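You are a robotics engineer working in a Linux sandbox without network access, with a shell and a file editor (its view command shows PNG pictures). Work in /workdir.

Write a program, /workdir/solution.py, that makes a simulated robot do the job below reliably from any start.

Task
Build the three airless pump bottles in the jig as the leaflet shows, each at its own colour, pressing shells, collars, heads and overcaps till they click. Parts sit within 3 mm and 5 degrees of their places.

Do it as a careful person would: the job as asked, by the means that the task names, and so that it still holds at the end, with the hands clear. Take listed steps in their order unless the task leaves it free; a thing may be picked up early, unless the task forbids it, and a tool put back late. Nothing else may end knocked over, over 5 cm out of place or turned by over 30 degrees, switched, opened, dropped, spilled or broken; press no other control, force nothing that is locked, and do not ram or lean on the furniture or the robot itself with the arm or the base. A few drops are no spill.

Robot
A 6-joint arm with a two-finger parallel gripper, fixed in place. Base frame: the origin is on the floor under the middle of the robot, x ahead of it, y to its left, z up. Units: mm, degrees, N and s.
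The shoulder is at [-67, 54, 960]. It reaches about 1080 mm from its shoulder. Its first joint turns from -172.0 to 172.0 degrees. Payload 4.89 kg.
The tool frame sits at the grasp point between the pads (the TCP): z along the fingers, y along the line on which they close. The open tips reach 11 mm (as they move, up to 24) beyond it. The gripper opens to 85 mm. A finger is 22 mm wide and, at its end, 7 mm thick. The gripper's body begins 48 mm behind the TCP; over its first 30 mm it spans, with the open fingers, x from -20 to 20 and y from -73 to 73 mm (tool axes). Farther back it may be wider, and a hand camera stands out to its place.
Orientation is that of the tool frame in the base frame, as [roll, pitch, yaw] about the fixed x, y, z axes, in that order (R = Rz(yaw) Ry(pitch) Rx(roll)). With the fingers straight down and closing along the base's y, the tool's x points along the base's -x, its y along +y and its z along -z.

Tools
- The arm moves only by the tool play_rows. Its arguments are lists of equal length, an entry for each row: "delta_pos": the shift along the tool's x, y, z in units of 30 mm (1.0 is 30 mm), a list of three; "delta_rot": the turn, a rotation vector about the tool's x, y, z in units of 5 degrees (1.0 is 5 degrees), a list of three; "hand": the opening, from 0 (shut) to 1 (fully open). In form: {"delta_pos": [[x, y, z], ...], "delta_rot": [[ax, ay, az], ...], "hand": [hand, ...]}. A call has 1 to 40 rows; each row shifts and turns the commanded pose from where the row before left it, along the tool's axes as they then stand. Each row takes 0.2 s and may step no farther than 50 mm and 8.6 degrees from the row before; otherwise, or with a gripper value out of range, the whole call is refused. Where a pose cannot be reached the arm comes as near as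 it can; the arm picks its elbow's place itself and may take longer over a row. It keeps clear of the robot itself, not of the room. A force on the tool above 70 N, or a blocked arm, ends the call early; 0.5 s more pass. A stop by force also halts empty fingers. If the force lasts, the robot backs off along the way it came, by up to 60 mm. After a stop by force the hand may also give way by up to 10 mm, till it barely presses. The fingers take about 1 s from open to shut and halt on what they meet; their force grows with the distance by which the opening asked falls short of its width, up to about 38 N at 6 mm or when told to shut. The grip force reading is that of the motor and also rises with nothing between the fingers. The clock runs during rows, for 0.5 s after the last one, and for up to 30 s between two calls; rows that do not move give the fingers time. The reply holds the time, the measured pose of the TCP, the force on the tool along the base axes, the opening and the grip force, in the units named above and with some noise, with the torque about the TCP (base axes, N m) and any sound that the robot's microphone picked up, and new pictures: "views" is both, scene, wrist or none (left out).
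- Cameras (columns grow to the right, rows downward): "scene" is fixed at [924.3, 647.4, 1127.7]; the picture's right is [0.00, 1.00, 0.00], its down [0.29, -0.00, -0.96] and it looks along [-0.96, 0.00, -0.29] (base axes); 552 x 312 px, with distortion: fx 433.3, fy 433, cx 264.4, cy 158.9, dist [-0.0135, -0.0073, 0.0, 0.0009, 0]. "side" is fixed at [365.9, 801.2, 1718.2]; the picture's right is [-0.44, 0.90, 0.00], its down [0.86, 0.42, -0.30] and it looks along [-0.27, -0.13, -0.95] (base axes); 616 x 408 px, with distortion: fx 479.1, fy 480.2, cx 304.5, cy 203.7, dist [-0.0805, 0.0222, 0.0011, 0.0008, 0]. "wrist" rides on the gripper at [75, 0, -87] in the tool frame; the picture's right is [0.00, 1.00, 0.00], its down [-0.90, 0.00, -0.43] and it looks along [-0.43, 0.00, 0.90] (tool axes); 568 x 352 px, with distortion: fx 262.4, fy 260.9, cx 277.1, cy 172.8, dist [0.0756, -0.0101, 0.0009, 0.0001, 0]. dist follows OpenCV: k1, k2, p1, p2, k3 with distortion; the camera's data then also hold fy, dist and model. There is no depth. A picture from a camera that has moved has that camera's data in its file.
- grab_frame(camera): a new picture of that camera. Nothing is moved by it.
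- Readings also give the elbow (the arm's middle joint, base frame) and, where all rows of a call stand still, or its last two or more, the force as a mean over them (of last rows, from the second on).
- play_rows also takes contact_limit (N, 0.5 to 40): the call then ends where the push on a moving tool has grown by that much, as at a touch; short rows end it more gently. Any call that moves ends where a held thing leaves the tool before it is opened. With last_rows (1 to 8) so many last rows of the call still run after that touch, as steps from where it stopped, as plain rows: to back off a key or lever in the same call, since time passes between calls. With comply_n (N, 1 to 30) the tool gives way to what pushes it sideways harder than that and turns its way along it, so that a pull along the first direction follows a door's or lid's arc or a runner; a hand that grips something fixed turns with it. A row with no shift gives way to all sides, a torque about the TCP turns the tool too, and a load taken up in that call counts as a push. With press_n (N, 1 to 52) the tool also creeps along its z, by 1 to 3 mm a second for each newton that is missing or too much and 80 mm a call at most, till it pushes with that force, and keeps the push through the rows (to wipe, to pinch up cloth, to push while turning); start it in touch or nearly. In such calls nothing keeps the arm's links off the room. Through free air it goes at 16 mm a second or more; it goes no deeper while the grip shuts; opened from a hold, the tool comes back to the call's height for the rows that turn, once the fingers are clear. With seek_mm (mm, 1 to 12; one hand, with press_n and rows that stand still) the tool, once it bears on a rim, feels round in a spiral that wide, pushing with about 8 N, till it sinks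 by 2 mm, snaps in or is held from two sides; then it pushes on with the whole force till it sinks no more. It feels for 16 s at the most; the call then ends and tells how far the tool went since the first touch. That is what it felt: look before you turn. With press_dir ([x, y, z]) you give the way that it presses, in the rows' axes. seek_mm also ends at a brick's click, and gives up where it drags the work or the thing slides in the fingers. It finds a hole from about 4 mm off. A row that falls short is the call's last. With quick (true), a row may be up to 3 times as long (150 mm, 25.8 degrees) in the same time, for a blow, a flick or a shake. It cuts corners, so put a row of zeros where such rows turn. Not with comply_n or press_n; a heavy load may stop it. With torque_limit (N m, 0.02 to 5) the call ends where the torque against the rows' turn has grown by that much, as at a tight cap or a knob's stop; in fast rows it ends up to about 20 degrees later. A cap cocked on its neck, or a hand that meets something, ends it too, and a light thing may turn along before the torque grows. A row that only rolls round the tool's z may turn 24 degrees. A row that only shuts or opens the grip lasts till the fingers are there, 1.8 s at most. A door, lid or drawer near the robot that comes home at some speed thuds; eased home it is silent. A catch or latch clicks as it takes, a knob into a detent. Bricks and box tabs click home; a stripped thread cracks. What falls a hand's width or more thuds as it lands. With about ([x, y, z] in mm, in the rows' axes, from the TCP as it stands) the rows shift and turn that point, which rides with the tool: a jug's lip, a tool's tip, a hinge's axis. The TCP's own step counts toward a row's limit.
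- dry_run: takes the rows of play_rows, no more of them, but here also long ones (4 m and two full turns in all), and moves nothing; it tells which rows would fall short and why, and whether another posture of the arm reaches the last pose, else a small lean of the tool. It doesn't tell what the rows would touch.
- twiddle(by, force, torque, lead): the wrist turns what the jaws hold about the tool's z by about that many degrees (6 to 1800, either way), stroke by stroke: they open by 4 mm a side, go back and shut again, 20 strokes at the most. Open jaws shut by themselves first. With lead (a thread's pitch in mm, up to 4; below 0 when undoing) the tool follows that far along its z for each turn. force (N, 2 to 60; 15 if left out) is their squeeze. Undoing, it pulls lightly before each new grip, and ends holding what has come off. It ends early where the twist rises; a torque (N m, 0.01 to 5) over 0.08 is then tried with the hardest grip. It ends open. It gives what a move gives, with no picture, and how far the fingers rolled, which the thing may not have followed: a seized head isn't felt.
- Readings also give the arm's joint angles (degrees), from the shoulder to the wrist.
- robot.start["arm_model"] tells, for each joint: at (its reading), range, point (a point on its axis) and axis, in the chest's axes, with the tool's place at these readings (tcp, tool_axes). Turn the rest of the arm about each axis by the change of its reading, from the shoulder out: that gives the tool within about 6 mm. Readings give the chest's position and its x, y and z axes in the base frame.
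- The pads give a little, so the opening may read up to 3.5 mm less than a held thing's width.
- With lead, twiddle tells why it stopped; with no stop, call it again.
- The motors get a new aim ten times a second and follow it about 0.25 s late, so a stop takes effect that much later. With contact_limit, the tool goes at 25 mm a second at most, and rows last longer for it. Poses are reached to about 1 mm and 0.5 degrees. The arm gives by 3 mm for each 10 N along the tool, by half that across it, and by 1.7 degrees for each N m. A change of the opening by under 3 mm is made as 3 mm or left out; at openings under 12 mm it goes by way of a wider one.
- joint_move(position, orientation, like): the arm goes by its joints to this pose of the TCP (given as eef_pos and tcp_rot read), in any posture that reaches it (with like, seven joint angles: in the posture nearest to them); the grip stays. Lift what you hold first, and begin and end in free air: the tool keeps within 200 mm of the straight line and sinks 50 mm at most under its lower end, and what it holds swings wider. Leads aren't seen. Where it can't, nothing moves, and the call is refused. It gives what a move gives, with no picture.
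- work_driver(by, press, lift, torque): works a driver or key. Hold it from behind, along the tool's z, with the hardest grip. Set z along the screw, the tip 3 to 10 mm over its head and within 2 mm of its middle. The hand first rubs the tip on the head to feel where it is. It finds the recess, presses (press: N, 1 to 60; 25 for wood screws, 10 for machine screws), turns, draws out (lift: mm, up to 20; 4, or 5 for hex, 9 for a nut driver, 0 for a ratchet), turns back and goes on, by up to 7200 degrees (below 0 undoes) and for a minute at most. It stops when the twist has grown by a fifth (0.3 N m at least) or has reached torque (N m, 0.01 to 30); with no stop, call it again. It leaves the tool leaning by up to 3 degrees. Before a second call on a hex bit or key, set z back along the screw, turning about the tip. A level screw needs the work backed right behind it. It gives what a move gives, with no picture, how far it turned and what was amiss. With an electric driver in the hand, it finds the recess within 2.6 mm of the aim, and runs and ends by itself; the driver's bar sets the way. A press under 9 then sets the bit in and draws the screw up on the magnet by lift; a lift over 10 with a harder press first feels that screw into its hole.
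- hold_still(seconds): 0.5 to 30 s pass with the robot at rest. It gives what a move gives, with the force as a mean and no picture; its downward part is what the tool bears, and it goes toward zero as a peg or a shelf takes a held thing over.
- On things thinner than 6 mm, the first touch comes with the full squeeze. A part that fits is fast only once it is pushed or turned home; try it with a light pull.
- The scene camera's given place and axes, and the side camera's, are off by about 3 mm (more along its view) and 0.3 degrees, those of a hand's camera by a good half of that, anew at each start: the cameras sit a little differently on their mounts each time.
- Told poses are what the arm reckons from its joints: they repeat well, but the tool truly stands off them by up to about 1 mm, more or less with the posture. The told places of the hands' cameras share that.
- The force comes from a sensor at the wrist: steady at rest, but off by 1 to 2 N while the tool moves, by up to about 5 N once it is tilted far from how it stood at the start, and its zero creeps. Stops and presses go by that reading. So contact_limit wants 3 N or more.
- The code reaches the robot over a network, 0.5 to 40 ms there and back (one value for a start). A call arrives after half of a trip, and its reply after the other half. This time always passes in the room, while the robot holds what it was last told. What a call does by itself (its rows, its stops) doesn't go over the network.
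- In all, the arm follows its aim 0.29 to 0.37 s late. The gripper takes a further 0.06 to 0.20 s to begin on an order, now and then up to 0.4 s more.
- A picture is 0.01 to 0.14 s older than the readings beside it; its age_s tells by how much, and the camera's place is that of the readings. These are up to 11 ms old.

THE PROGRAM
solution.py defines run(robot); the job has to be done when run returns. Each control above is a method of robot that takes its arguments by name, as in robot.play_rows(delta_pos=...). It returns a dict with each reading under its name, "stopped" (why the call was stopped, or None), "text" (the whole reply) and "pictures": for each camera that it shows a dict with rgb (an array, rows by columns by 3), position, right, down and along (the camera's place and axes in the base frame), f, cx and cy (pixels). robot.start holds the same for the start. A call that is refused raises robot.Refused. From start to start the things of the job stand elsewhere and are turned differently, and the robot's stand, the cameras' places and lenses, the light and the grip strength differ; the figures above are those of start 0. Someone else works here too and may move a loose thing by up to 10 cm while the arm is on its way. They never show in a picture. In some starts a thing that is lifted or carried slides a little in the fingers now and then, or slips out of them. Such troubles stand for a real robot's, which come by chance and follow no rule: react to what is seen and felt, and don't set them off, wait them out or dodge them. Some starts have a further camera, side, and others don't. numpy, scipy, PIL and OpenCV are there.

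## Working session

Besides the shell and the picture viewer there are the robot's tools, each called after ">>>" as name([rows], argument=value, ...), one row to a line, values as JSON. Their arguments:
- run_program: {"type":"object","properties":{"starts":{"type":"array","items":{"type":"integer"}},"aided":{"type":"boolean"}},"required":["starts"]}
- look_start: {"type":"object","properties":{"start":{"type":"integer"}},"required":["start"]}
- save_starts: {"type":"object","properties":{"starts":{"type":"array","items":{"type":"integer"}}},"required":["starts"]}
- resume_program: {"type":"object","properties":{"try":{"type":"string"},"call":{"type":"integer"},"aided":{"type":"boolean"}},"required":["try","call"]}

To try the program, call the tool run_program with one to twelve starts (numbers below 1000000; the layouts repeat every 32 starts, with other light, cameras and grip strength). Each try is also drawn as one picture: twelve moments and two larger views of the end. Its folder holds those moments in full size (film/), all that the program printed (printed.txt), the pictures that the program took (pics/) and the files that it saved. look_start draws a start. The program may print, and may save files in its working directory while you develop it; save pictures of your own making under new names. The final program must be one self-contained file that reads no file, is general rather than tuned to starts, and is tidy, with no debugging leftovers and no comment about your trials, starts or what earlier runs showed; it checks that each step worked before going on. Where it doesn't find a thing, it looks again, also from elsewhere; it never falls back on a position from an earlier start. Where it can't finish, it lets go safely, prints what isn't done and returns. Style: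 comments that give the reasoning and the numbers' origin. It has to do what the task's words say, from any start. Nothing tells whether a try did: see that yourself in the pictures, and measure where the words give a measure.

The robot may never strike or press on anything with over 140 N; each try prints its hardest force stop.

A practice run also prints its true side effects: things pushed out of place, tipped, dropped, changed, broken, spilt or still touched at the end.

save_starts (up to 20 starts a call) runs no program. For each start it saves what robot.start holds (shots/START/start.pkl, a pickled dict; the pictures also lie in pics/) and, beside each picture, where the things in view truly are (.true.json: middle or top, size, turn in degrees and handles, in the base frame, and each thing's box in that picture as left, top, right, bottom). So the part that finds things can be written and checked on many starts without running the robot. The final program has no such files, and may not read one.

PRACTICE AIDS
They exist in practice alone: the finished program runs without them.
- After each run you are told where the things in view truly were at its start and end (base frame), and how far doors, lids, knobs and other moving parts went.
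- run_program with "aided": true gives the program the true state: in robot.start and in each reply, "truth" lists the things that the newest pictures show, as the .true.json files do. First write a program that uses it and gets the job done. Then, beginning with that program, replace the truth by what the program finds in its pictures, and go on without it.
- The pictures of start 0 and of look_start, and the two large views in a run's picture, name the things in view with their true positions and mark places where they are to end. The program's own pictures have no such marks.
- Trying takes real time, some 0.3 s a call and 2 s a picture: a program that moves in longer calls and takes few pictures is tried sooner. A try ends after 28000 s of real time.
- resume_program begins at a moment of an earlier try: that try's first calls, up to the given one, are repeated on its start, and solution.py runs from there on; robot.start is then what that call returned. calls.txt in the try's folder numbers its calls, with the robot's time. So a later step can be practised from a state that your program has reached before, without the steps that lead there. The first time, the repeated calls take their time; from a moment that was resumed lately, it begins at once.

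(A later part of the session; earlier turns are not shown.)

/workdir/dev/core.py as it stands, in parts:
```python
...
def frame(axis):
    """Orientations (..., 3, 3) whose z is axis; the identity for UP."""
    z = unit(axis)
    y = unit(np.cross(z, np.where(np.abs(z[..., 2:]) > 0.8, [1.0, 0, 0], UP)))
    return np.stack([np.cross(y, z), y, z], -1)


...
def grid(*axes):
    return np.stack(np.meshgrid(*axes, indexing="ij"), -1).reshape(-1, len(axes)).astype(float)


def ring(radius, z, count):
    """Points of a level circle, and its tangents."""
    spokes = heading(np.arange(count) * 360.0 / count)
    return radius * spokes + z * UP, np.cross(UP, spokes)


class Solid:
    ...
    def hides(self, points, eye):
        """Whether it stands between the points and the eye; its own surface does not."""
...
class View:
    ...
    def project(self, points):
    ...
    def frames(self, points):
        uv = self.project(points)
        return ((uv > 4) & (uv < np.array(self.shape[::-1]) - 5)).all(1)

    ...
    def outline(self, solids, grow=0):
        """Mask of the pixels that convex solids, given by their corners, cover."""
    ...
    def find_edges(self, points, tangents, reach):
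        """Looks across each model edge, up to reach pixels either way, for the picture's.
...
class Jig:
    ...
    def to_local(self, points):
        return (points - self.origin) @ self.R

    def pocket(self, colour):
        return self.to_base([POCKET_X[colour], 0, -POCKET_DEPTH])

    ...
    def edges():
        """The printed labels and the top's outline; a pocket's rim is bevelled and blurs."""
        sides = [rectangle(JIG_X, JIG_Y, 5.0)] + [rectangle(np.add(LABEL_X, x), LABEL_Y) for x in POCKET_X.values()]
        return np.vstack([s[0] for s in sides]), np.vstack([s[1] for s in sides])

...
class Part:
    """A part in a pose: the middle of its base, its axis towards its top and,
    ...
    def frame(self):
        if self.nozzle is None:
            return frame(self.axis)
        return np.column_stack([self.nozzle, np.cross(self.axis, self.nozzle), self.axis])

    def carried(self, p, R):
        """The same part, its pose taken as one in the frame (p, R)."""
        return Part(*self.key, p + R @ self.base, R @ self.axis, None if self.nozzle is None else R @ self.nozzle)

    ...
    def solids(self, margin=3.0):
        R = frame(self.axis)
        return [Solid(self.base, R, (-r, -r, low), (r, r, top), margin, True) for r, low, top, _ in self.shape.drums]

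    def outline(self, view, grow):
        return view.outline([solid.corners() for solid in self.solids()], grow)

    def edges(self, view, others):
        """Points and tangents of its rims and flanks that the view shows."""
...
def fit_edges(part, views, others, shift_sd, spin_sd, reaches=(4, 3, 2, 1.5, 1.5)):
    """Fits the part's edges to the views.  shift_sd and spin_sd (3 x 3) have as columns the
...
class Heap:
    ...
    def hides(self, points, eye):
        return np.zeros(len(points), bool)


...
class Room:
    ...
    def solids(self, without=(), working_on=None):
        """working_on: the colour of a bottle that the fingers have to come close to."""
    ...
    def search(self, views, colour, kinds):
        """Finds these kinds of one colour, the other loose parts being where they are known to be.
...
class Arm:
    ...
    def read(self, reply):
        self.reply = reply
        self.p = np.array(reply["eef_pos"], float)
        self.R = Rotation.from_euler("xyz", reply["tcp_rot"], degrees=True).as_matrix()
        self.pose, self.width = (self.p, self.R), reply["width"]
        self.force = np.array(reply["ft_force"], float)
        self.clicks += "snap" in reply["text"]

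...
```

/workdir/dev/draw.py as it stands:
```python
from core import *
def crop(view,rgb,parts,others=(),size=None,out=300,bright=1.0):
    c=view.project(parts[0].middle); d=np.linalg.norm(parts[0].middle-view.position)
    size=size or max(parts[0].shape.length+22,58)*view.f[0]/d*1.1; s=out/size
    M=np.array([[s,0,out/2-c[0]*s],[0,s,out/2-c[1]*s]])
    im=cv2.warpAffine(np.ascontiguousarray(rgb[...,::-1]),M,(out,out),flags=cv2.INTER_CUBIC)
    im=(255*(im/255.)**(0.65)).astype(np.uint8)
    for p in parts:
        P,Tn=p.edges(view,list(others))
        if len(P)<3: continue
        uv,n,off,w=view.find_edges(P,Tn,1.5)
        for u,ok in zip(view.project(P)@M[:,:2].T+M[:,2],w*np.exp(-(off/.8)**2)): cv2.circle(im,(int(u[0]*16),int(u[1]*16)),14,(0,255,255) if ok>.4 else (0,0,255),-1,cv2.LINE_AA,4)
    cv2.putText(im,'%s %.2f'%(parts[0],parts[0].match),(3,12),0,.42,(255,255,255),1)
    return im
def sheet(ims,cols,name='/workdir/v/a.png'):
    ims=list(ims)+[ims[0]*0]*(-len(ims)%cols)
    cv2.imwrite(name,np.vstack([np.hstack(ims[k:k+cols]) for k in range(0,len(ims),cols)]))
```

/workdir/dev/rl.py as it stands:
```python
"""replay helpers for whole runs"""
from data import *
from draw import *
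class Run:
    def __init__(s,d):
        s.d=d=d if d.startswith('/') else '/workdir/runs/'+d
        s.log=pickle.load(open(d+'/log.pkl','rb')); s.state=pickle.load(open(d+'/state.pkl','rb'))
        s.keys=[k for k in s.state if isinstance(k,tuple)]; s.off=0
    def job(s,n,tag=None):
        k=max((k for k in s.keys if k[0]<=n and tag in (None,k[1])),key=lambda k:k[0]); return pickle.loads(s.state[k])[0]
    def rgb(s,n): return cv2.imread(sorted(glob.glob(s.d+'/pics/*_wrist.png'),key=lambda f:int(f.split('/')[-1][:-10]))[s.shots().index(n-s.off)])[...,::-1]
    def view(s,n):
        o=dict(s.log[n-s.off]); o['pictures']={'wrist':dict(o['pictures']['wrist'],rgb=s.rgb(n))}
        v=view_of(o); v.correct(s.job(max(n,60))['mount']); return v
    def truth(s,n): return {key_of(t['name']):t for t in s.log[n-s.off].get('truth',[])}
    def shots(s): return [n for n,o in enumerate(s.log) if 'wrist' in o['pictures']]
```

```bash
cd /workdir; cat > dev/tr.sh <<'E'
# tr.sh RUN FROM TO
awk -v a=$2 -v b=$3 '$1>=a && $1<=b' /workdir/runs/$1/trace.txt | grep -v gripped | sed 's/  */ /g' | cut -c1-${4:-175}
E
echo 61; bash dev/tr.sh 016_start61 735 870; echo 57;  bash dev/tr.sh 016_start57 350 427
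```

```text
61
 735 983.9 == advance head ['purple', 'teal']
 737 988.8 confirm purple head m 0.59 moved [-0. 0.5 -0.3] tilt 0 stray 0 noz 0.6
 737 988.8 grip lean -15 cost 0.3/0.2 open 40 [ 3.4 0. 28.7]
 739 992.6 confirm purple head m 0.69 moved [-0.1 0.1 -0.1] tilt 0 stray 0 noz 0.8
 749 1006.1 held shift [-1.6 -0.3 2.7] turn 1.3 m 0.69 
 749 1006.1 bottle shift [ 0.7 -0.3 0. ] off pocket [ 0.4 -0.4 0. ] m 0.57
 759 1015.1 push 9.3:-0 6.7:2 6.5:8 6.4:10 6.2:15 [-1. -1.]
 764 1020.5 TROUBLE the purple head is not where it was
 795 1085.4 survey 18 [('purple head', 0.45)]
 795 1085.4 == advance head ['teal', 'purple']
 797 1094.1 confirm teal head m 0.63 moved [-1. 0.2 0.1] tilt 1 stray 0 err [ 1.3 -0.7 0.2] dtilt 0.8 dnoz -169.3 noz -169.3
 797 1094.1 press teal head
 808 1104.3 push 7.6:0 4.8:2 4.6:8 4.4:12 4.2:16 [-0.5 -0.7]
 813 1112.7 confirm teal head m 0.69 moved [ 0.4 -0.7 -0.1] tilt 0 stray 0 err [ 0.7 -1.6 0.4] dtilt 0.4 dnoz 0.0 noz 0.1
 813 1112.7 == advance head ['purple']
 815 1125.8 confirm teal overcap m 0.63 moved [0. 0.1 0.4] tilt 0 stray 0 err [ 1.2 -1.2 1.3] dtilt 0.1 
 815 1125.8 grip lean -15 cost 0.8/0.2 open 52 [ 7.2 0. 42.2]
 817 1133.7 confirm teal overcap m 0.67 moved [-0.1 -0.1 -0.3] tilt 0 stray 0 err [ 1.1 -1.2 0.9] dtilt 0.1 
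 823 1146.3 held shift [0.2 0.3 0.1] turn 0.2 m 0.60 err [ 1.4 -1.2 0.2] dtilt 0.3
 833 1156.3 push 17.7:0 14.3:0 9.8:0 7.7:6 [-1.1 -0.8]
 837 1161.1 == advance head ['purple']
 839 1166.0 TROUBLE the purple head is not where it was
 869 1225.8 survey 17 []
 869 1225.8 == advance head ['purple']
 869 1225.8 TROUBLE it is not to be seen
57
 353 500.5 confirm teal refill m 0.59 moved [-0.4 -1.9 -0. ] tilt 1 stray 0 err [ 0.8 -0.7 0.8] dtilt -0.1 
 353 500.5 press teal refill
 367 514.5 push 35.2:-1 32.2:1 31.9:8 32.0:12 30.2:14 27.4:14 23.4:14 18.6:13 13.8:13 9.4:13 4.6:13 4.2:21 [-0.2 -0.3]
 369 516.8 == advance refill ['purple']
 371 523.6 confirm purple refill m 0.58 moved [-0.1 0.4 0.4] tilt 90 stray 0 err [ 0.4 -0.5 0.8] dtilt -0.0 
 371 523.6 grip lean 105 cost 0.6/0.5 open 43 [-13.5 0. 12.3]
 373 529.9 confirm purple refill m 0.56 moved [-0. 0.3 -0.3] tilt 90 stray 0 err [ 0.4 -0.1 0.6] dtilt 0.0 
 383 548.2 held shift [0.7 0.4 0.5] turn 0.6 m 0.51 err [ 0.3 -0.9 -0.1] dtilt -0.6
 393 558.7 push 17.9:0 14.5:-0 9.9:0 6.9:4 [-0.1 0.3]
 397 563.6 == advance refill ['purple']
 399 569.8 confirm purple refill m 0.68 moved [0. 0.5 0.5] tilt 90 stray 0 err [ 0.5 -0.3 1.2] dtilt -0.0 
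 399 569.8 grip lean 45 cost 1.5/1.4 open 43 [-44.5 0. 64.5]
 401 577.0 confirm purple refill m 0.63 moved [ 0.2 -0.4 -0.6] tilt 90 stray 0 err [ 0.7 -0.6 0.7] dtilt 0.1 
 407 587.9 ! stopped in row 13: the held thing left the tool; the commanded pose is now the measured one
 407 587.9 TROUBLE the purple refill slipped out
 426 623.2 survey 18 [('purple refill', 0.46)]
 426 623.2 == advance refill ['purple']
 426 623.2 TROUBLE no way to grip it
```

```bash
cd /workdir; echo 31; bash dev/tr.sh 016_start31 575 690;  bash dev/tr.sh 016_start31 765 960 | grep -v "bottle shift" | head -34
```

```text
31
 576 795.0 == advance collar ['purple']
 578 799.3 confirm purple collar m 0.57 moved [-0.1 -0.5 0.3] tilt 0 stray 0 err [ 0.1 -0.4 0.1] dtilt 0.0 
 578 799.3 grip lean -8 cost 0.1/0.2 open 52 [ 1.7 0. 27. ]
 580 802.8 confirm purple collar m 0.57 moved [0.1 0. 0.1] tilt 0 stray 0 err [ 0.1 -0.4 0.1] dtilt 0.1 
 586 813.0 held shift [-0.1 -0.1 0.3] turn 0.4 m 0.55 err [-0.4 0.5 -0.2] dtilt 0.7
 586 813.0 bottle shift [-0.6 -1.5 0. ] off pocket [-1.4 -2.4 0. ] m 0.30
 592 818.9 push 12.3:-0 10.7:4 10.5:8 10.3:12 10.0:15 [ 0.3 -0.3]
 596 823.2 held shift [-0.2 0.4 -0.2] turn 0.7 m 0.58 err [ 0. 0.3 -0.3] dtilt 0.1
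 596 823.2 bottle shift [-0.3 -0.8 0. ] off pocket [-1.6 -3.2 0. ] m 0.36
 607 833.3 push 11.3:-0 10.7:5 10.6:10 10.5:12 9.4:14 9.5:19 [-1.1 -0.5]
 611 837.8 held shift [ 0.4 -0.5 -0.5] turn 5.0 m 0.59 err [-0.5 -0.2 -0.3] dtilt 0.4
 611 837.8 bottle shift [-0.6 -0.2 0. ] off pocket [-2.2 -3.4 0. ] m 0.38
 611 837.8 TROUBLE the purple collar has slid too far in the fingers
 622 850.6 push 17.8:-0 14.8:-1 10.5:0 7.8:5 [-1.4 -0.9]
 644 888.5 survey 18 []
 644 888.5 == advance collar ['purple']
 646 897.6 confirm purple collar m 0.67 moved [0.1 0. 0.1] tilt 0 stray 0 err [ 0.3 0.5 -0.2] dtilt 0.2 
 646 897.6 grip lean -8 cost 0.3/0.2 open 52 [ 1.7 0. 27. ]
 648 902.7 confirm purple collar m 0.62 moved [-0.1 -0.2 -0.1] tilt 0 stray 0 err [ 0.2 0.4 -0.4] dtilt 0.1 
 658 917.5 held shift [-0.2 0.2 -0.2] turn 0.4 m 0.56 err [-0.4 1. -0.3] dtilt -0.2
 658 917.5 bottle shift [-0.4 0.2 0. ] off pocket [-2.6 -3.2 0. ] m 0.37
 665 924.2 push 11.6:0 10.9:5 10.7:10 10.7:13 9.9:17 [-0.4 -0.9]
 669 928.5 held shift [0.2 0.1 0.1] turn 0.3 m 0.51 err [ 0.3 0.5 -0.3] dtilt -3.4
 669 928.5 bottle shift [-0.1 -0.4 0. ] off pocket [-2.7 -3.6 0. ] m 0.37
 680 938.6 push 11.7:0 9.9:4 9.8:8 9.7:11 9.3:15 8.7:18 [-1.6 -1. ]
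 684 943.0 held shift [ 0.6 -0.2 -1. ] turn 7.7 m 0.56 err [-0.2 0.7 0.4] dtilt 0.1
 684 943.0 bottle shift [0.2 0.1 0. ] off pocket [-2.5 -3.5 0. ] m 0.31
 684 943.0 TROUBLE the purple collar has slid too far in the fingers
 775 1082.6 survey 18 []
 775 1082.6 == advance collar ['purple']
 777 1090.6 confirm purple collar m 0.62 moved [-0.1 -0.1 0.1] tilt 0 stray 0 err [-0.8 -0. -0.1] dtilt 0.0 
 777 1090.6 grip lean -8 cost 0.2/0.2 open 52 [ 1.7 0. 27. ]
 779 1094.2 confirm purple collar m 0.63 moved [ 0.1 0.1 -0. ] tilt 0 stray 0 err [-0.7 0. -0.2] dtilt 0.0 
 785 1104.5 held shift [-0.1 0.2 -0. ] turn 0.4 m 0.57 err [0.2 0.3 0.4] dtilt 0.8
 795 1113.7 push 11.9:-0 10.8:4 10.7:8 10.6:13 10.5:16 [-1.1 0.8]
 799 1118.0 held shift [ 0.2 -0. 0. ] turn 0.2 m 0.58 err [-0.4 0.7 0.1] dtilt 0.5
 806 1124.7 push 11.2:-0 10.8:5 10.7:9 10.7:11 10.5:16 [-1.1 0.7]
 810 1129.2 held shift [-0.1 -0.1 -0.1] turn 0.5 m 0.56 err [ 0.1 0.6 -0.2] dtilt -0.1
 820 1138.4 push 11.2:1 11.0:7 10.9:10 10.8:14 10.7:17 [ 0.2 -0.5]
 824 1142.8 held shift [0.3 0.3 0.1] turn 0.2 m 0.55 err [-0.3 0.6 -0.3] dtilt 0.3
 831 1149.4 push 11.8:0 10.7:5 10.6:8 10.5:13 10.4:16 [-1.4 0. ]
 835 1153.8 held shift [-0.1 -0.2 0. ] turn 0.1 m 0.56 err [-0.2 0. 0.1] dtilt 0.5
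 843 1161.3 push 11.6:-0 10.7:5 10.6:9 10.5:13 10.4:16 [-1. -0.6]
 847 1165.6 held shift [-0.2 0.2 0. ] turn 0.0 m 0.52 err [ 0.1 0. -0.3] dtilt 0.5
 857 1174.8 push 11.6:-0 10.7:4 10.6:8 10.5:12 10.4:16 [-1.7 -1.3]
 859 1177.0 TROUBLE the purple collar does not go in
 870 1189.5 push 17.2:0 13.2:0 9.0:-0 7.7:9 [-0.9 -1.5]
 892 1226.3 survey 18 []
 892 1226.3 == advance collar ['purple']
 894 1236.0 confirm purple collar m 0.67 moved [ 0.1 -0. -0.1] tilt 0 stray 0 err [-0.1 0.6 -0.3] dtilt 0.2 
 894 1236.0 grip lean 8 cost 0.3/0.2 open 52 [-1.7 0. 27. ]
 896 1240.8 confirm purple collar m 0.67 moved [ 0.1 -0. -0.1] tilt 0 stray 0 err [-0. 0.6 -0.5] dtilt 0.1 
 907 1256.3 held shift [ 0.1 0.2 -0.2] turn 0.1 m 0.54 err [ 0.5 0.3 -0.2] dtilt 0.4
 917 1265.5 push 11.2:-0 10.8:4 10.5:9 10.4:12 9.8:15 [ 0.1 -0.3]
 921 1270.0 held shift [-0.5 0.2 -0.1] turn 1.2 m 0.47 err [ 0. -0.4 0.5] dtilt -1.8
 931 1279.2 push 11.4:0 10.5:6 10.3:10 10.1:13 9.7:17 [-1.8 0.6]
 935 1283.7 held shift [ 0.1 0.3 -0.1] turn 0.7 m 0.52 err [-0.2 -0.1 -0.4] dtilt -1.2
 946 1295.5 ! heard: snap 
 947 1296.3 push 11.4:0 8.2:0 4.0:2 3.6:7 3.2:11 2.5:14* 2.4:17 [-1.6 0.3]
 952 1301.9 confirm purple collar m 0.58 moved [-0.9 1. 0.2] tilt 0 stray 0 err [-0.2 -0.6 -0.1] dtilt 0.4 
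 952 1301.9 press purple collar
 960 1309.8 push 7.9:-0 4.9:2 4.7:8 4.7:11 4.5:16 [-0.8 -0.6]
```

```bash
cd /workdir/dev; cat > t_x.py <<'E'
from rl import *
ims=[]
for d,n,c in (('016_start31',586,'purple'),('016_start31',785,'purple'),('016_start31',299,'pink'),('016_start61',353,'teal'),('016_start52',898,'teal'),('016_start52',692,'purple'),('016_start61',749,'purple'),('016_start31',935,'purple')):
    r=Run(d); j=r.job(n,'held'); room=j['room']; v=r.view(n); o=r.log[n]
    held=j['held'].carried(v.hand[0],v.hand[1]); b=room.bottles[c]
    T={}
    for k in r.shots():
        if k<=n: T.update(r.truth(k))
    true=Part(*b.key,np.r_[T['foot',c]['centre'][:2],b.base[2]],UP)
    others=room.solids([b.key])[1:]+held.solids()
    f=fit_edges(b,[v],others,np.diag([1.5,1.5,.2]),np.eye(3)*.3)
    print(d,n,b,'prior-pocket',b.base-room.jig.pocket(c),'true-pocket',true.base-room.jig.pocket(c),'fit-pocket',f.base-room.jig.pocket(c),round(f.match,2),len(f.edges(v,others)[0]))
    top=Part('head',c,b.top-10*UP,UP)
    im=crop(v,r.rgb(n),[top],size=110,out=284)*0+crop(v,r.rgb(n),[top,f],others+top.solids(),size=110,out=284) if 0 else None
    cc=v.project(b.top-15*UP); s=284/110; M=np.array([[s,0,142-cc[0]*s],[0,s,142-cc[1]*s]])
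    im=cv2.warpAffine(np.ascontiguousarray(r.rgb(n)[...,::-1]),M,(284,284),flags=cv2.INTER_CUBIC); im=(255*(im/255.)**.6).astype(np.uint8)
    P,Tn=f.edges(v,others); uv,nn,off,w=v.find_edges(P,Tn,1.5)
    for u,ok in zip(v.project(P)@M[:,:2].T+M[:,2],w*np.exp(-(off/.8)**2)): cv2.circle(im,(int(u[0]*16),int(u[1]*16)),14,(0,255,255) if ok>.4 else (0,0,255),-1,cv2.LINE_AA,4)
    cv2.putText(im,'%s %d'%(d[4:],n),(3,12),0,.42,(255,255,255),1); ims.append(im)
sheet(ims,4)
E
python3 t_x.py
```

```text
016_start31 586 purple built refill prior-pocket [-0.7 -0.9  0. ] true-pocket [ 0. -1.  0.] fit-pocket [-1.8 -2.4  0. ] 0.34 225
016_start31 785 purple built refill prior-pocket [-2.3 -3.8  0. ] true-pocket [1. 0. 0.] fit-pocket [-2.5 -3.3 -0. ] 0.34 223
016_start31 299 pink built shell prior-pocket [-0.1 -0.1  0. ] true-pocket [ 0. -0.  0.] fit-pocket [-0.1 -0.1  0. ] 0.0 0Traceback (most recent call last):
  File "/workdir/dev/t_x.py", line 17, in <module>
    P,Tn=f.edges(v,others); uv,nn,off,w=v.find_edges(P,Tn,1.5)
                                        ~~~~~~~~~~~~^^^^^^^^^^
  File "/workdir/dev/core.py", line 314, in find_edges
    shades = sum(sample(self.shades, line + k * along[:, None]) for k in (-1, 0, 1)) / 3
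             ~~~^^^^^^^^^^^^^^^^^^^^^^^^^^^^^^^^^^^^^^^^^^^^^^^^^^^^^^^^^^^^^^^^^^^^
  File "/workdir/dev/core.py", line 314, in <genexpr>
    shades = sum(sample(self.shades, line + k * along[:, None]) for k in (-1, 0, 1)) / 3
                 ~~~~~~^^^^^^^^^^^^^^^^^^^^^^^^^^^^^^^^^^^^^^^^
  File "/workdir/dev/core.py", line 224, in sample
    values = cv2.remap(image, rows, None, cv2.INTER_LINEAR)
cv2.error: OpenCV(4.12.0) /io/opencv/modules/imgproc/src/imgwarp.cpp:1703: error: (-215:Assertion failed) !_map1.empty() in function 'remap'
```

View /workdir/v/a.png

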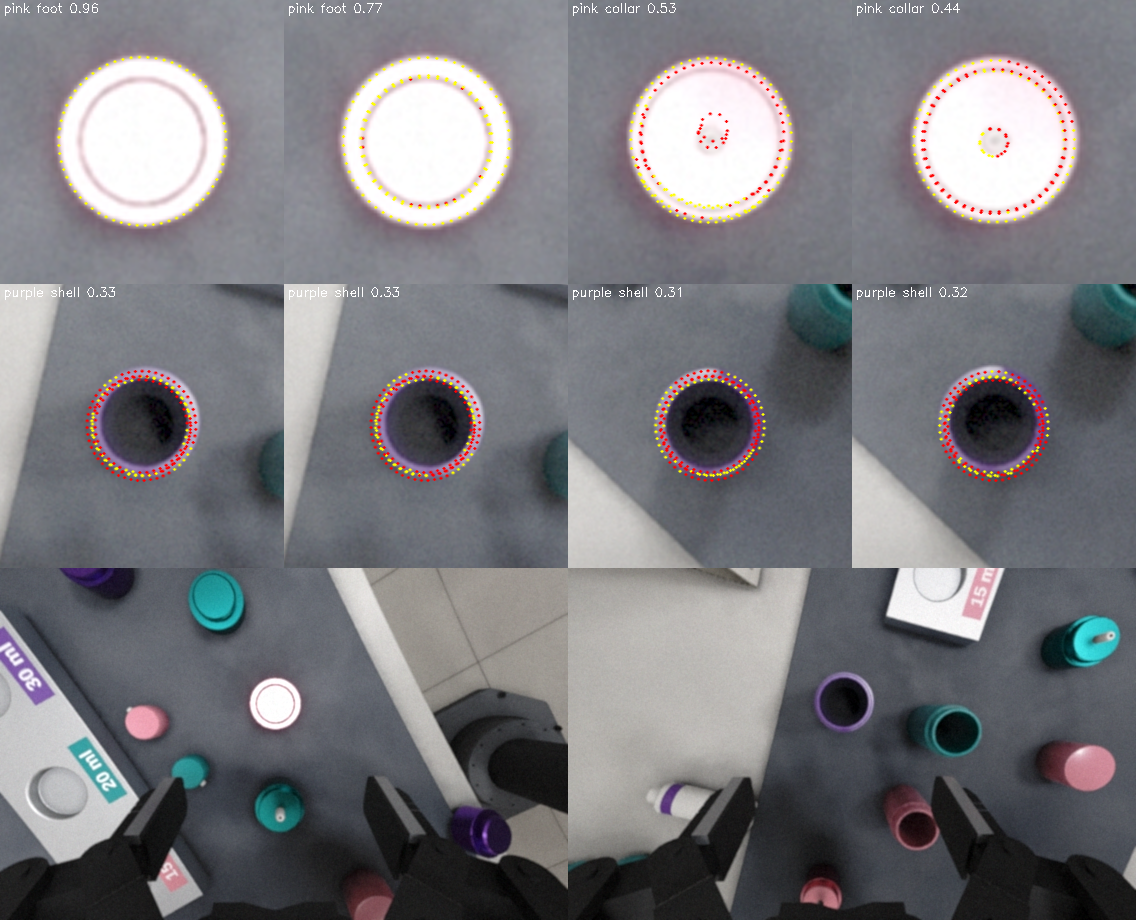

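```bash
cd /workdir/dev; python3 - <<'E'
s=open('t_x.py').read()
s=s.replace("P,Tn=f.edges(v,others); uv","P,Tn=f.edges(v,others)\n    if len(P)<5: print('   hidden by',[(i,len(others),np.round(x.middle),x.half) for i,x in enumerate(others) if x.hides(b.top[None],v.position)[0]],v.position,b.top); P,Tn=f.edges(v,[])\n    uv")
open('t_x.py','w').write(s)
E
python3 t_x.py
```

```text
016_start31 586 purple built refill prior-pocket [-0.7 -0.9  0. ] true-pocket [ 0. -1.  0.] fit-pocket [-1.8 -2.4  0. ] 0.34 225
016_start31 785 purple built refill prior-pocket [-2.3 -3.8  0. ] true-pocket [1. 0. 0.] fit-pocket [-2.5 -3.3 -0. ] 0.34 223
016_start31 299 pink built shell prior-pocket [-0.1 -0.1  0. ] true-pocket [ 0. -0.  0.] fit-pocket [-0.1 -0.1  0. ] 0.0 0
   hidden by [(35, 39, array([475., 702., 884.]), array([13.5, 13.5, 15.5])), (36, 39, array([475., 702., 904.]), array([13.5, 13.5,  4.5])), (37, 39, array([475., 702., 912.]), array([13.5, 13.5,  3. ])), (38, 39, array([475., 702., 920.]), array([7., 7., 5.]))] [ 474.   703.1 1031.6] [474.9 702.  828. ]
016_start61 353 teal built shell prior-pocket [0.3 1.6 0. ] true-pocket [-1.2  1.3  0. ] fit-pocket [0.3 1.6 0. ] 0.0 0
   hidden by [(32, 36, array([556., 703., 901.]), array([13.5, 13.5, 21.5])), (33, 36, array([556., 703., 927.]), array([13.5, 13.5,  4.5])), (34, 36, array([556., 703., 935.]), array([13.5, 13.5,  3. ])), (35, 36, array([556., 703., 943.]), array([7., 7., 5.]))] [ 557.1  703.  1056.9] [556.5 702.3 840.6]
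016_start52 898 teal built head prior-pocket [0.2 1.3 0. ] true-pocket [0.5 0.6 0. ] fit-pocket [0.2 1.3 0. ] 0.0 0
   hidden by [(24, 25, array([142., 854., 915.]), array([18. , 18. , 15.5]))] [ 132.7  864.  1039.8] [143.7 854.7 879.2]
016_start52 692 purple built collar prior-pocket [ 0.4 -0.4  0. ] true-pocket [-0.2  0.1  0. ] fit-pocket [ 0.7 -0.3 -0. ] 0.58 167
016_start61 749 purple built collar prior-pocket [-0.3 -0.1  0. ] true-pocket [-1.2  1.4  0. ] fit-pocket [ 0.5 -0.  -0. ] 0.59 221
016_start31 935 purple built refill prior-pocket [-0.6 -2.8  0. ] true-pocket [1. 0. 0.] fit-pocket [ 1. -2.  0.] 0.4 168
```

View /workdir/v/a.png

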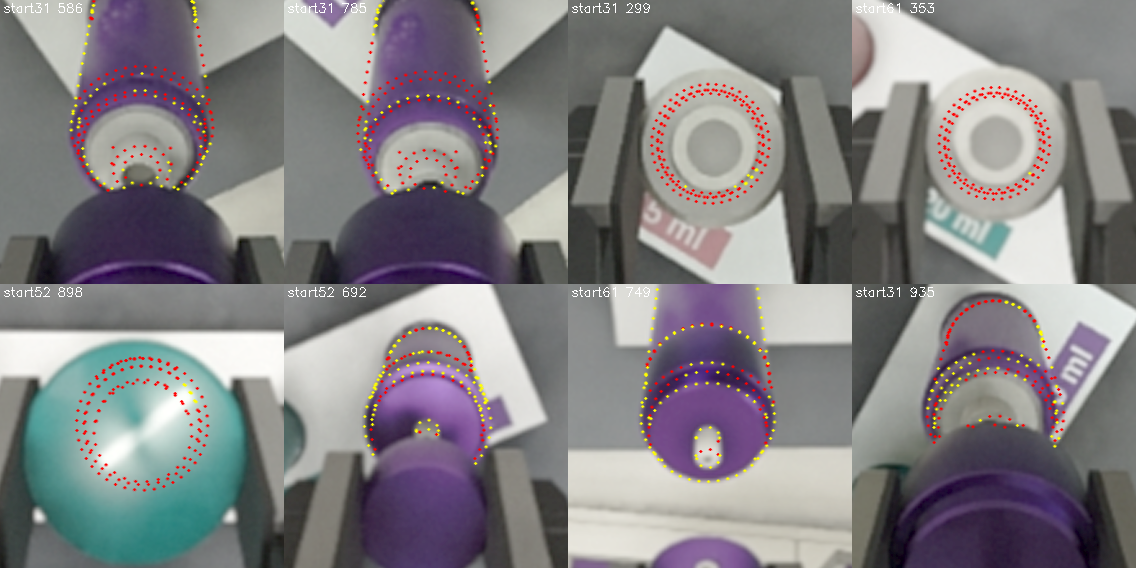

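```bash
cd /workdir/dev; cat > t_stat.py <<'E'
import glob,re,sys,collections,numpy as np
ins=collections.defaultdict(list); pr=collections.defaultdict(list); snapF=collections.defaultdict(list)
for f in sorted(sum((glob.glob('/workdir/runs/%s*/trace.txt'%a) for a in sys.argv[1:]),[])):
    kind=None; mode=None; lean=0
    for l in open(f):
        m=re.search(r'confirm (\w+) (\w+)',l)
        if m: kind=m.group(2); col=m.group(1)
        if 'grip lean' in l: lean=l.split()[4]; mode='grip'
        if 'held shift' in l:
            v=np.array(re.search(r'shift \[(.*?)\]',l).group(1).split(),float); t=float(re.search(r'turn (\S+)',l).group(1))
            if np.linalg.norm(v)>1.5 or t>3: print(f.split('/')[-2][4:],col,kind,'L',lean,re.sub(' +',' ',l.strip()))
            mode='ins'
        if '  press' in l: mode='press'
        if ' push ' in l and kind:
            e=re.findall(r'(-?[\d.]+):(-?\d+)(\*?)',l)
            if e and float(e[0][0])<16:
                (ins if mode=='ins' else pr)[kind].append(float(e[-1][0])-(3 if mode=='ins' else 5))
            snapF[kind]+=[int(x[1]) for x in e if x[2]]
for k in ins: print(k,'insert stop',np.round(sorted(ins[k]),1).tolist() if k!='refill' else '')
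for k in pr: print(k,'press',np.round(np.percentile(pr[k],[0,50,100]),1),'snapF',np.percentile(snapF[k],[0,50,100]) if snapF[k] else '')
E
python3 t_stat.py 015 016; cat > t_x.py <<'E'
from rl import *
r=Run('016_start61'); j=r.job(796,'advance'); p=j['room'].loose['head','purple']; print(p.base,p.axis,j['room'].jig.to_local(p.middle))
ims=[]
for n in (764,797,813,839):
    v=r.view(n); im=np.ascontiguousarray(r.rgb(n)[...,::-1]); cs,_=cv2.findContours(np.uint8(p.outline(v,0)),cv2.RETR_EXTERNAL,cv2.CHAIN_APPROX_NONE); cv2.drawContours(im,cs,-1,(0,255,0),1); ims.append(im)
sheet(ims,2)
E
python3 t_x.py
```

```text
start43 teal head L 0 689 1186.4 held shift [-0.8 0.4 1.8] turn 2.7 m 0.81 err [-0.9 0.3 -1.5] dtilt 2.6 dnoz 0.0
start43 pink head L 0 731 1243.2 held shift [-0.1 0.3 0.9] turn 3.1 m 0.68 err [ 0.5 0.2 -0.7] dtilt 3.3 dnoz -2.6
start59 purple foot L 0 215 446.1 held shift [-2.7 0.5 1.7] turn 11.1 m 0.61 err [-0. 0.7 -2.9] dtilt -0.9
start59 pink head L 0 831 1420.7 held shift [-1. 0.6 1.3] turn 2.5 m 0.69 err [-0.1 0. -1.6] dtilt 2.4 dnoz -0.8
start59 teal head L 0 890 1496.3 held shift [-2.2 0.2 1.7] turn 1.9 m 0.81 err [ 0.7 -1.7 -1.7] dtilt 1.6 dnoz -0.0
start31 purple collar L -8 611 837.8 held shift [ 0.4 -0.5 -0.5] turn 5.0 m 0.59 err [-0.5 -0.2 -0.3] dtilt 0.4
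start31 purple collar L -8 684 943.0 held shift [ 0.6 -0.2 -1. ] turn 7.7 m 0.56 err [-0.2 0.7 0.4] dtilt 0.1
start31 purple collar L -8 742 1033.1 held shift [ 0.1 -0.3 -0.6] turn 6.1 m 0.56 err [ 0.4 0.1 -0.1] dtilt 0.5
start31 pink head L 0 976 1337.6 held shift [-1. 0.1 2. ] turn 2.8 m 0.63 err [-0.6 1.3 -1.8] dtilt 2.5 dnoz 2.8
start36 teal shell L -55 177 301.6 held shift [-1.5 -0. 0.5] turn 0.0 m 0.50 err [ 1.4 1.1 -0.5] dtilt -0.7
start36 teal head L 0 658 929.0 held shift [-1.7 0.2 2.8] turn 1.8 m 0.67 err [ 1.2 -1.2 -3.8] dtilt 1.9 dnoz -1.1
start36 purple head L 8 708 994.3 held shift [-1.8 0.3 2.6] turn 2.1 m 0.76
start48 teal head L 0 660 960.7 held shift [-0.9 0.3 1.6] turn 3.0 m 0.71 err [ 1.7 0.7 -2. ] dtilt 3.1 dnoz 26.0
start48 purple head L 0 716 1032.2 held shift [-1.2 0.6 0.9] turn 2.6 m 0.71
start52 pink head L 0 592 801.4 held shift [-1.3 0.5 2.1] turn 2.2 m 0.59 err [ 1.2 -0.4 -2.1] dtilt 2.4 dnoz -0.2
start52 teal head L 8 639 858.1 held shift [-2.1 0.1 3.6] turn 2.6 m 0.69 err [ 1.7 -1. -4.3] dtilt 2.6 dnoz 0.6
start52 purple head L 15 692 926.1 held shift [-2.1 0.3 2.2] turn 4.1 m 0.59
start52 purple head L 15 754 1025.7 held shift [-0.8 0.1 2. ] turn 4.4 m 0.58
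start52 purple head L -15 801 1105.2 held shift [-1.1 0.1 1.7] turn 2.8 m 0.66
start52 teal overcap L 25 884 1212.9 held shift [-1.2 0.2 -0.3] turn 5.8 m 0.89 err [ 1.6 -0.7 -0.8] dtilt 5.8
start57 purple foot L 8 123 212.3 held shift [-1.1 1.1 2.3] turn 5.0 m 0.52 err [-0.5 -1.7 -0.9] dtilt -0.9
start57 teal head L 0 669 1212.6 held shift [-2.4 0.1 2.4] turn 3.5 m 0.57 err [-0.2 1.4 -2. ] dtilt 3.5 dnoz 2.7
start57 pink head L 0 724 1285.1 held shift [-0.3 0.2 1.9] turn 3.0 m 0.59 err [ 0.9 0.4 -1.2] dtilt 3.0 dnoz 1.2
start59 pink head L 0 570 771.2 held shift [-0.7 0.3 1.3] turn 2.9 m 0.73 err [-0.2 -0.4 -2.3] dtilt 2.9 dnoz 0.9
start59 teal head L 0 732 988.1 held shift [-1.1 0.1 1.5] turn 1.5 m 0.75 err [ 1.3 -0. -2.1] dtilt 1.5 dnoz 0.1
start61 purple foot L -8 122 201.8 held shift [-1.5 -0.1 4.3] turn 0.9 m 0.56 err [ 2. -0.5 -0.5] dtilt 1.0
start61 purple shell L 65 217 354.4 held shift [1.1 0.5 2.1] turn 5.4 m 0.46 err [ 0.7 -0.4 0.6] dtilt 0.2
start61 teal collar L 0 564 790.0 held shift [-1.7 -0.2 -2.8] turn 2.6 m 0.53 err [ 1.9 -0.4 -0.9] dtilt 2.5
start61 pink head L 0 647 886.5 held shift [-1.3 -0.5 2.2] turn 2.8 m 0.67 err [ 0.6 -0.4 -1.8] dtilt 2.8 dnoz -0.4
start61 teal head L 0 690 936.0 held shift [-0.8 -0.2 1.5] turn 2.5 m 0.64 err [ 0.5 0. -0.9] dtilt 2.5 dnoz 0.5
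start61 purple head L -15 749 1006.1 held shift [-1.6 -0.3 2.7] turn 1.3 m 0.69
foot insert stop [-5.8, -5.1, -4.9, -4.9, -4.9, -4.8, -4.8, -4.8, -4.8, -4.7, -4.6, -4.6, -4.6, -4.5, -4.4, -4.4, -4.4, -4.2, -4.2, -4.1, -4.1, -4.0, -3.9, -3.9, -3.8, -3.8, -3.7, -3.6, -3.6, -3.6, -3.5, -3.5, -3.5, -2.9]
shell insert stop [-0.6, -0.6, -0.5, -0.4, -0.4, -0.4, -0.2, -0.2, -0.2, -0.1, 0.0, 0.0, 0.0, 0.0, 0.2, 0.3, 0.3, 0.3, 0.3, 0.4, 0.4, 0.4, 0.4, 0.5, 0.6, 0.8, 0.9, 1.1, 1.2, 1.2, 1.2, 1.3, 1.9]
collar insert stop [-1.7, -0.8, -0.7, -0.6, -0.5, -0.5, -0.4, -0.4, -0.2, -0.1, -0.1, 0.0, 0.1, 0.3, 0.4, 0.4, 0.5, 0.5, 0.5, 0.6, 0.6, 0.6, 0.6, 0.6, 0.7, 0.7, 0.7, 0.8, 0.8, 5.7, 5.9, 6.1, 6.2, 6.4, 6.5, 6.7, 6.8, 6.9, 6.9, 7.0, 7.4, 7.4, 7.4, 7.5, 7.5, 7.7]
head insert stop [-3.0, -2.9, -2.3, -2.1, -1.9, -1.8, -1.8, -1.7, -1.7, -1.6, -1.6, -1.5, -1.5, -1.2, -1.1, -0.9, -0.9, -0.7, -0.7, -0.6, -0.6, -0.4, -0.2, -0.2, -0.1, 0.2, 0.2, 3.2]
overcap insert stop [-0.7, -0.5, -0.5, -0.1, -0.1, -0.1, 0.0, 0.2, 0.2, 0.2, 0.3, 0.4, 0.4, 0.4, 0.4, 0.4, 0.6, 0.6, 0.7, 0.8, 0.8, 0.8, 0.9, 0.9, 0.9, 1.0, 1.0, 6.0]
foot press [-0.5 -0.3  0. ] snapF 
shell press [-1.4 -0.6 -0.1] snapF [13. 20. 29.]
collar press [-0.6 -0.4 -0.1] snapF [ 5.  20.5 26. ]
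head press [-1.4 -0.8 -0.6] snapF [11. 21. 29.]
overcap press [-1.3 -0.8  0.6] snapF [13. 20. 28.]
[753.8 621.5 762.5] [-0.5  0.8 -0.3] [193.9 -72.2  -8.1]
```

View /workdir/v/a.png

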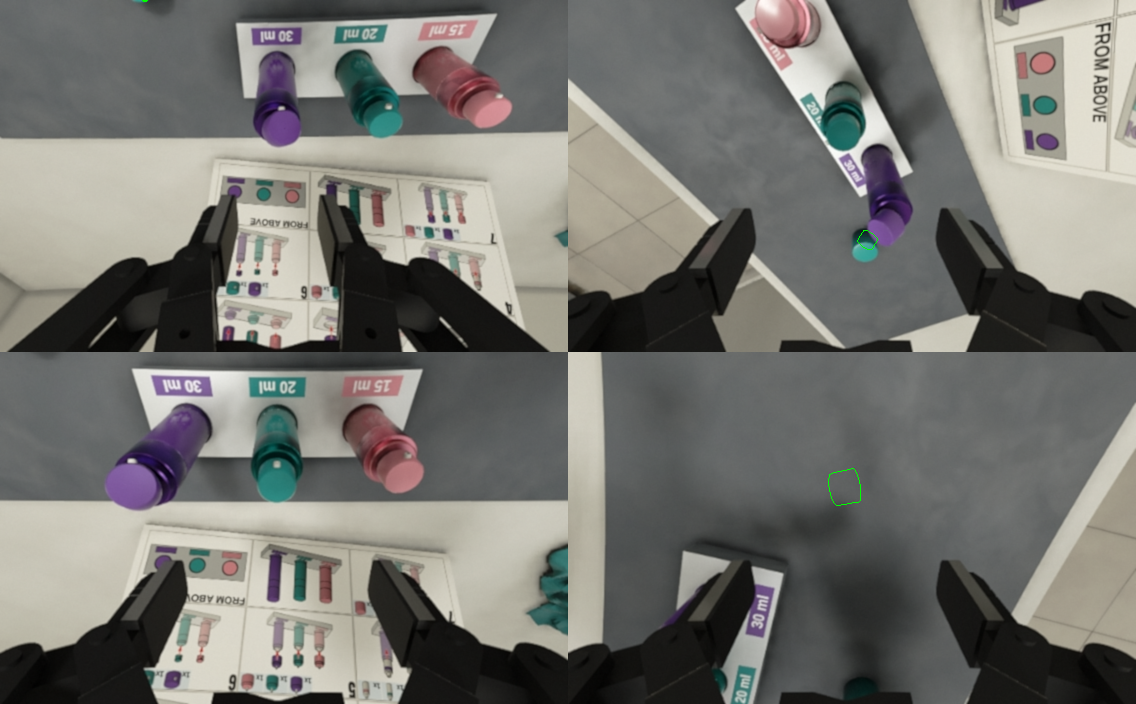

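```bash
cd /workdir/dev; cat > t_x.py <<'E'
from rl import *
ims=[]
for d,n in (('016_start52',639),('016_start36',658),('016_start57',724),('016_start61',749),('016_start48',660),('016_start59',570)):
    r=Run(d); j=r.job(n,'held'); v=r.view(n)
    held=j['held'].carried(v.hand[0],v.hand[1])
    ims.append(crop(v,r.rgb(n),[held],size=90,out=378)); print(d,v.hand[2],j['held'].base,j['mount'])
sheet(ims,3)
E
python3 t_x.py
```

```text
016_start52 23.1 [-2.   0.  29.7] [ 0.9 -0.8  2.5  0.   0.1 -0.2]
016_start36 23.5 [ 0.3 -0.  30. ] [-0.8  0.8  0.2 -0.   0.1 -0.1]
016_start57 23.6 [-0.2 -0.  29.4] [ 0.7  0.9 -4.9 -0.1  0.2  0.1]
016_start61 24.0 [ 2.9 -0.  28.8] [ 0.2  1.1 -1.4 -0.2 -0.1  0.1]
016_start48 23.9 [-0.2 -0.  29.3] [-0.4  0.9  2.1  0.  -0.1 -0. ]
016_start59 24.1 [-0.3 -0.  29.8] [-0.5 -1.1 -0.3 -0.2 -0.   0. ]
```

View /workdir/v/a.png

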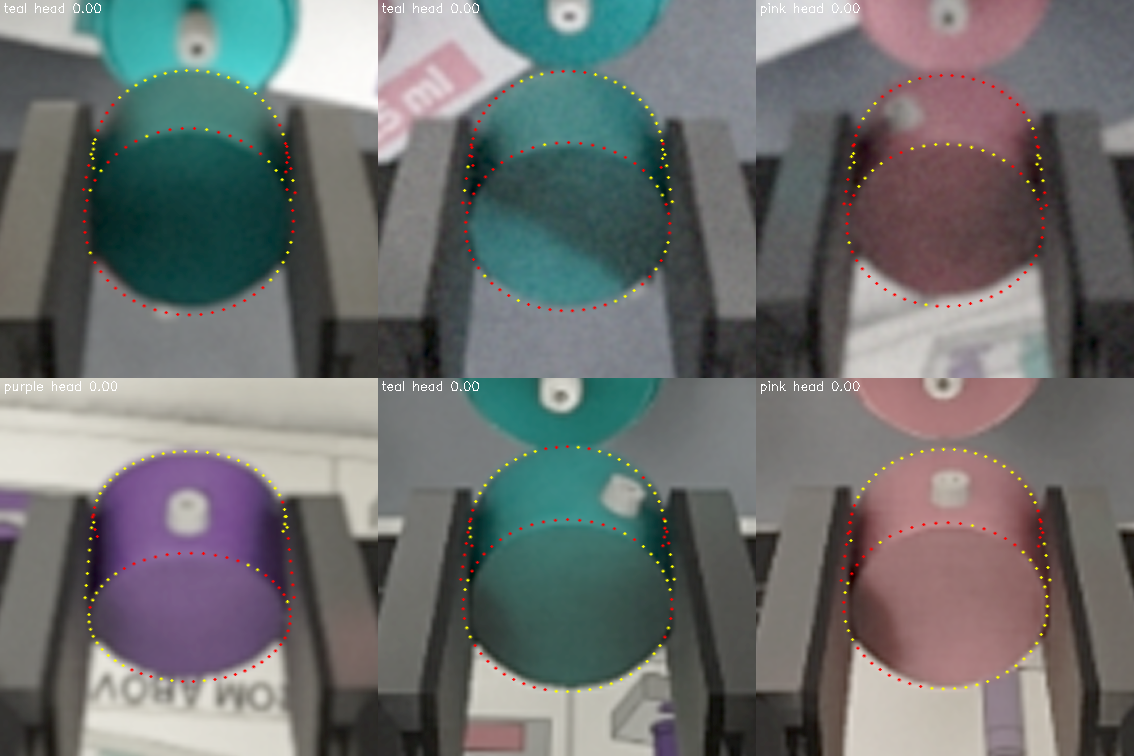

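```bash
cd /workdir/dev; cat > t_x.py <<'E'
from rl import *
import copy
data=collections.defaultdict(list)
for d in sorted(glob.glob('/workdir/runs/016_*')):
    r=Run(d); last=None
    for n,tag in r.keys:
        if tag!='held': continue
        j=r.job(n,'held'); h=j['held']
        prev=max(k for k,t in r.keys if k<n)
        if (prev,'held') in r.state: continue
        v=r.view(n); v.colour=None; data[h.kind].append((v,h.carried(*v.hand[:2])))
for kind,L in data.items():
    print(kind,len(L))
    for i in range(len(L[0][1].shape.rims)):
        def score(dr,dz):
            S=[];N=0
            for v,p in L:
                rad,z=p.shape.rims[i]; R=frame(p.axis); P,Tn=ring(rad,z,60); ok=v.frames(P@R.T+p.base)
                for s in p.solids()+v.fingers: ok&=~s.hides(P@R.T+p.base,v.position)
                if ok.sum()<5: continue
                P,Tn=ring(rad+dr,z+dz,60); uv,nn,off,w=v.find_edges((P@R.T+p.base)[ok],(Tn@R.T)[ok],2.); S.append(np.mean(w*np.exp(-(off/1.2)**2))); N+=ok.sum()
            return (np.mean(S) if S else 0),N
        s0,N=score(0,0)
        if N<100: continue
        G=grid(np.arange(-1,1.01,.25),[-1,-.5,0,.5,1]); sc=[score(*g)[0] for g in G]; b=G[np.argmax(sc)]
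        G0=G[G[:,1]==0]; b0=G0[np.argmax(np.array(sc)[G[:,1]==0])]
        print('   rim',L[0][1].shape.rims[i],N,'%.2f -> %.2f at dr %.2f dz %.2f | dz=0: dr %.2f %.2f'%(s0,max(sc),*b,b0[0],np.array(sc)[G[:,1]==0].max()))
E
time python3 t_x.py
```

```text
foot 24
   rim (17.7, 0.8) 721 0.81 -> 0.81 at dr 0.00 dz 0.00 | dz=0: dr 0.00 0.81
   rim (17.8, 16) 1329 0.62 -> 0.69 at dr -0.25 dz 0.00 | dz=0: dr -0.25 0.69
   rim (13.7, 16.3) 760 0.54 -> 0.54 at dr 0.00 dz 0.00 | dz=0: dr 0.00 0.54
   rim (13.7, 21.5) 1440 0.51 -> 0.64 at dr 0.00 dz -1.00 | dz=0: dr -1.00 0.57
shell 25
   rim (17.9, 0.1) 807 0.66 -> 0.66 at dr -0.25 dz 0.00 | dz=0: dr -0.25 0.66
   rim (14.8, 0) 103 0.53 -> 0.60 at dr -1.00 dz 0.00 | dz=0: dr -1.00 0.60
   rim (18, 56.0) 932 0.53 -> 0.55 at dr -0.25 dz 0.00 | dz=0: dr -0.25 0.55
   rim (16.2, 56.2) 812 0.45 -> 0.48 at dr -0.25 dz 0.00 | dz=0: dr -0.25 0.48
   rim (15.6, 64.0) 1278 0.54 -> 0.54 at dr 0.00 dz 0.00 | dz=0: dr 0.00 0.54
   rim (14.5, 64.0) 1249 0.47 -> 0.55 at dr 1.00 dz 0.00 | dz=0: dr 1.00 0.55
refill 27
   rim (13.5, 1.2) 818 0.74 -> 0.74 at dr 0.00 dz 0.00 | dz=0: dr 0.00 0.74
   rim (13.5, 31.0) 871 0.56 -> 0.61 at dr -0.25 dz 0.00 | dz=0: dr -0.25 0.61
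   rim (13.5, 40.0) 969 0.58 -> 0.61 at dr -0.25 dz 0.00 | dz=0: dr -0.25 0.61
   rim (13.5, 44.5) 1343 0.40 -> 0.42 at dr 0.00 dz -0.50 | dz=0: dr -0.25 0.41
   rim (6.6, 56.0) 1574 0.51 -> 0.51 at dr -0.25 dz 0.50 | dz=0: dr 0.00 0.51
   rim (4.3, 56.0) 1548 0.61 -> 0.62 at dr 0.00 dz 0.50 | dz=0: dr 0.00 0.61
collar 27
   rim (17.9, 0.5) 828 0.60 -> 0.61 at dr 0.00 dz 0.50 | dz=0: dr 0.00 0.60
   rim (17.8, 21.7) 1098 0.57 -> 0.57 at dr 0.00 dz 0.00 | dz=0: dr 0.00 0.57
   rim (15.5, 22) 854 0.32 -> 0.40 at dr 1.00 dz -1.00 | dz=0: dr -0.25 0.36
   rim (15.4, 27.6) 1617 0.61 -> 0.69 at dr -0.75 dz 1.00 | dz=0: dr 0.00 0.61
   rim (3, 28.5) 1176 0.65 -> 0.66 at dr 0.25 dz 0.50 | dz=0: dr 0.00 0.65
   rim (2.8, 38) 1620 0.48 -> 0.50 at dr 0.25 dz -0.50 | dz=0: dr 0.00 0.48
head 25
   rim (11.9, 0.4) 837 0.63 -> 0.63 at dr 0.00 dz 0.00 | dz=0: dr 0.00 0.63
   rim (11.4, 16) 1500 0.54 -> 0.64 at dr -0.50 dz 0.00 | dz=0: dr -0.50 0.64
overcap 24
   rim (17.9, 0.4) 729 0.64 -> 0.64 at dr 0.00 dz 0.00 | dz=0: dr 0.00 0.64
   rim (17.5, 30.8) 1440 0.59 -> 0.59 at dr 0.00 dz 0.00 | dz=0: dr 0.00 0.59
real	0m27.635s
user	0m27.096s
sys	0m0.683s
```

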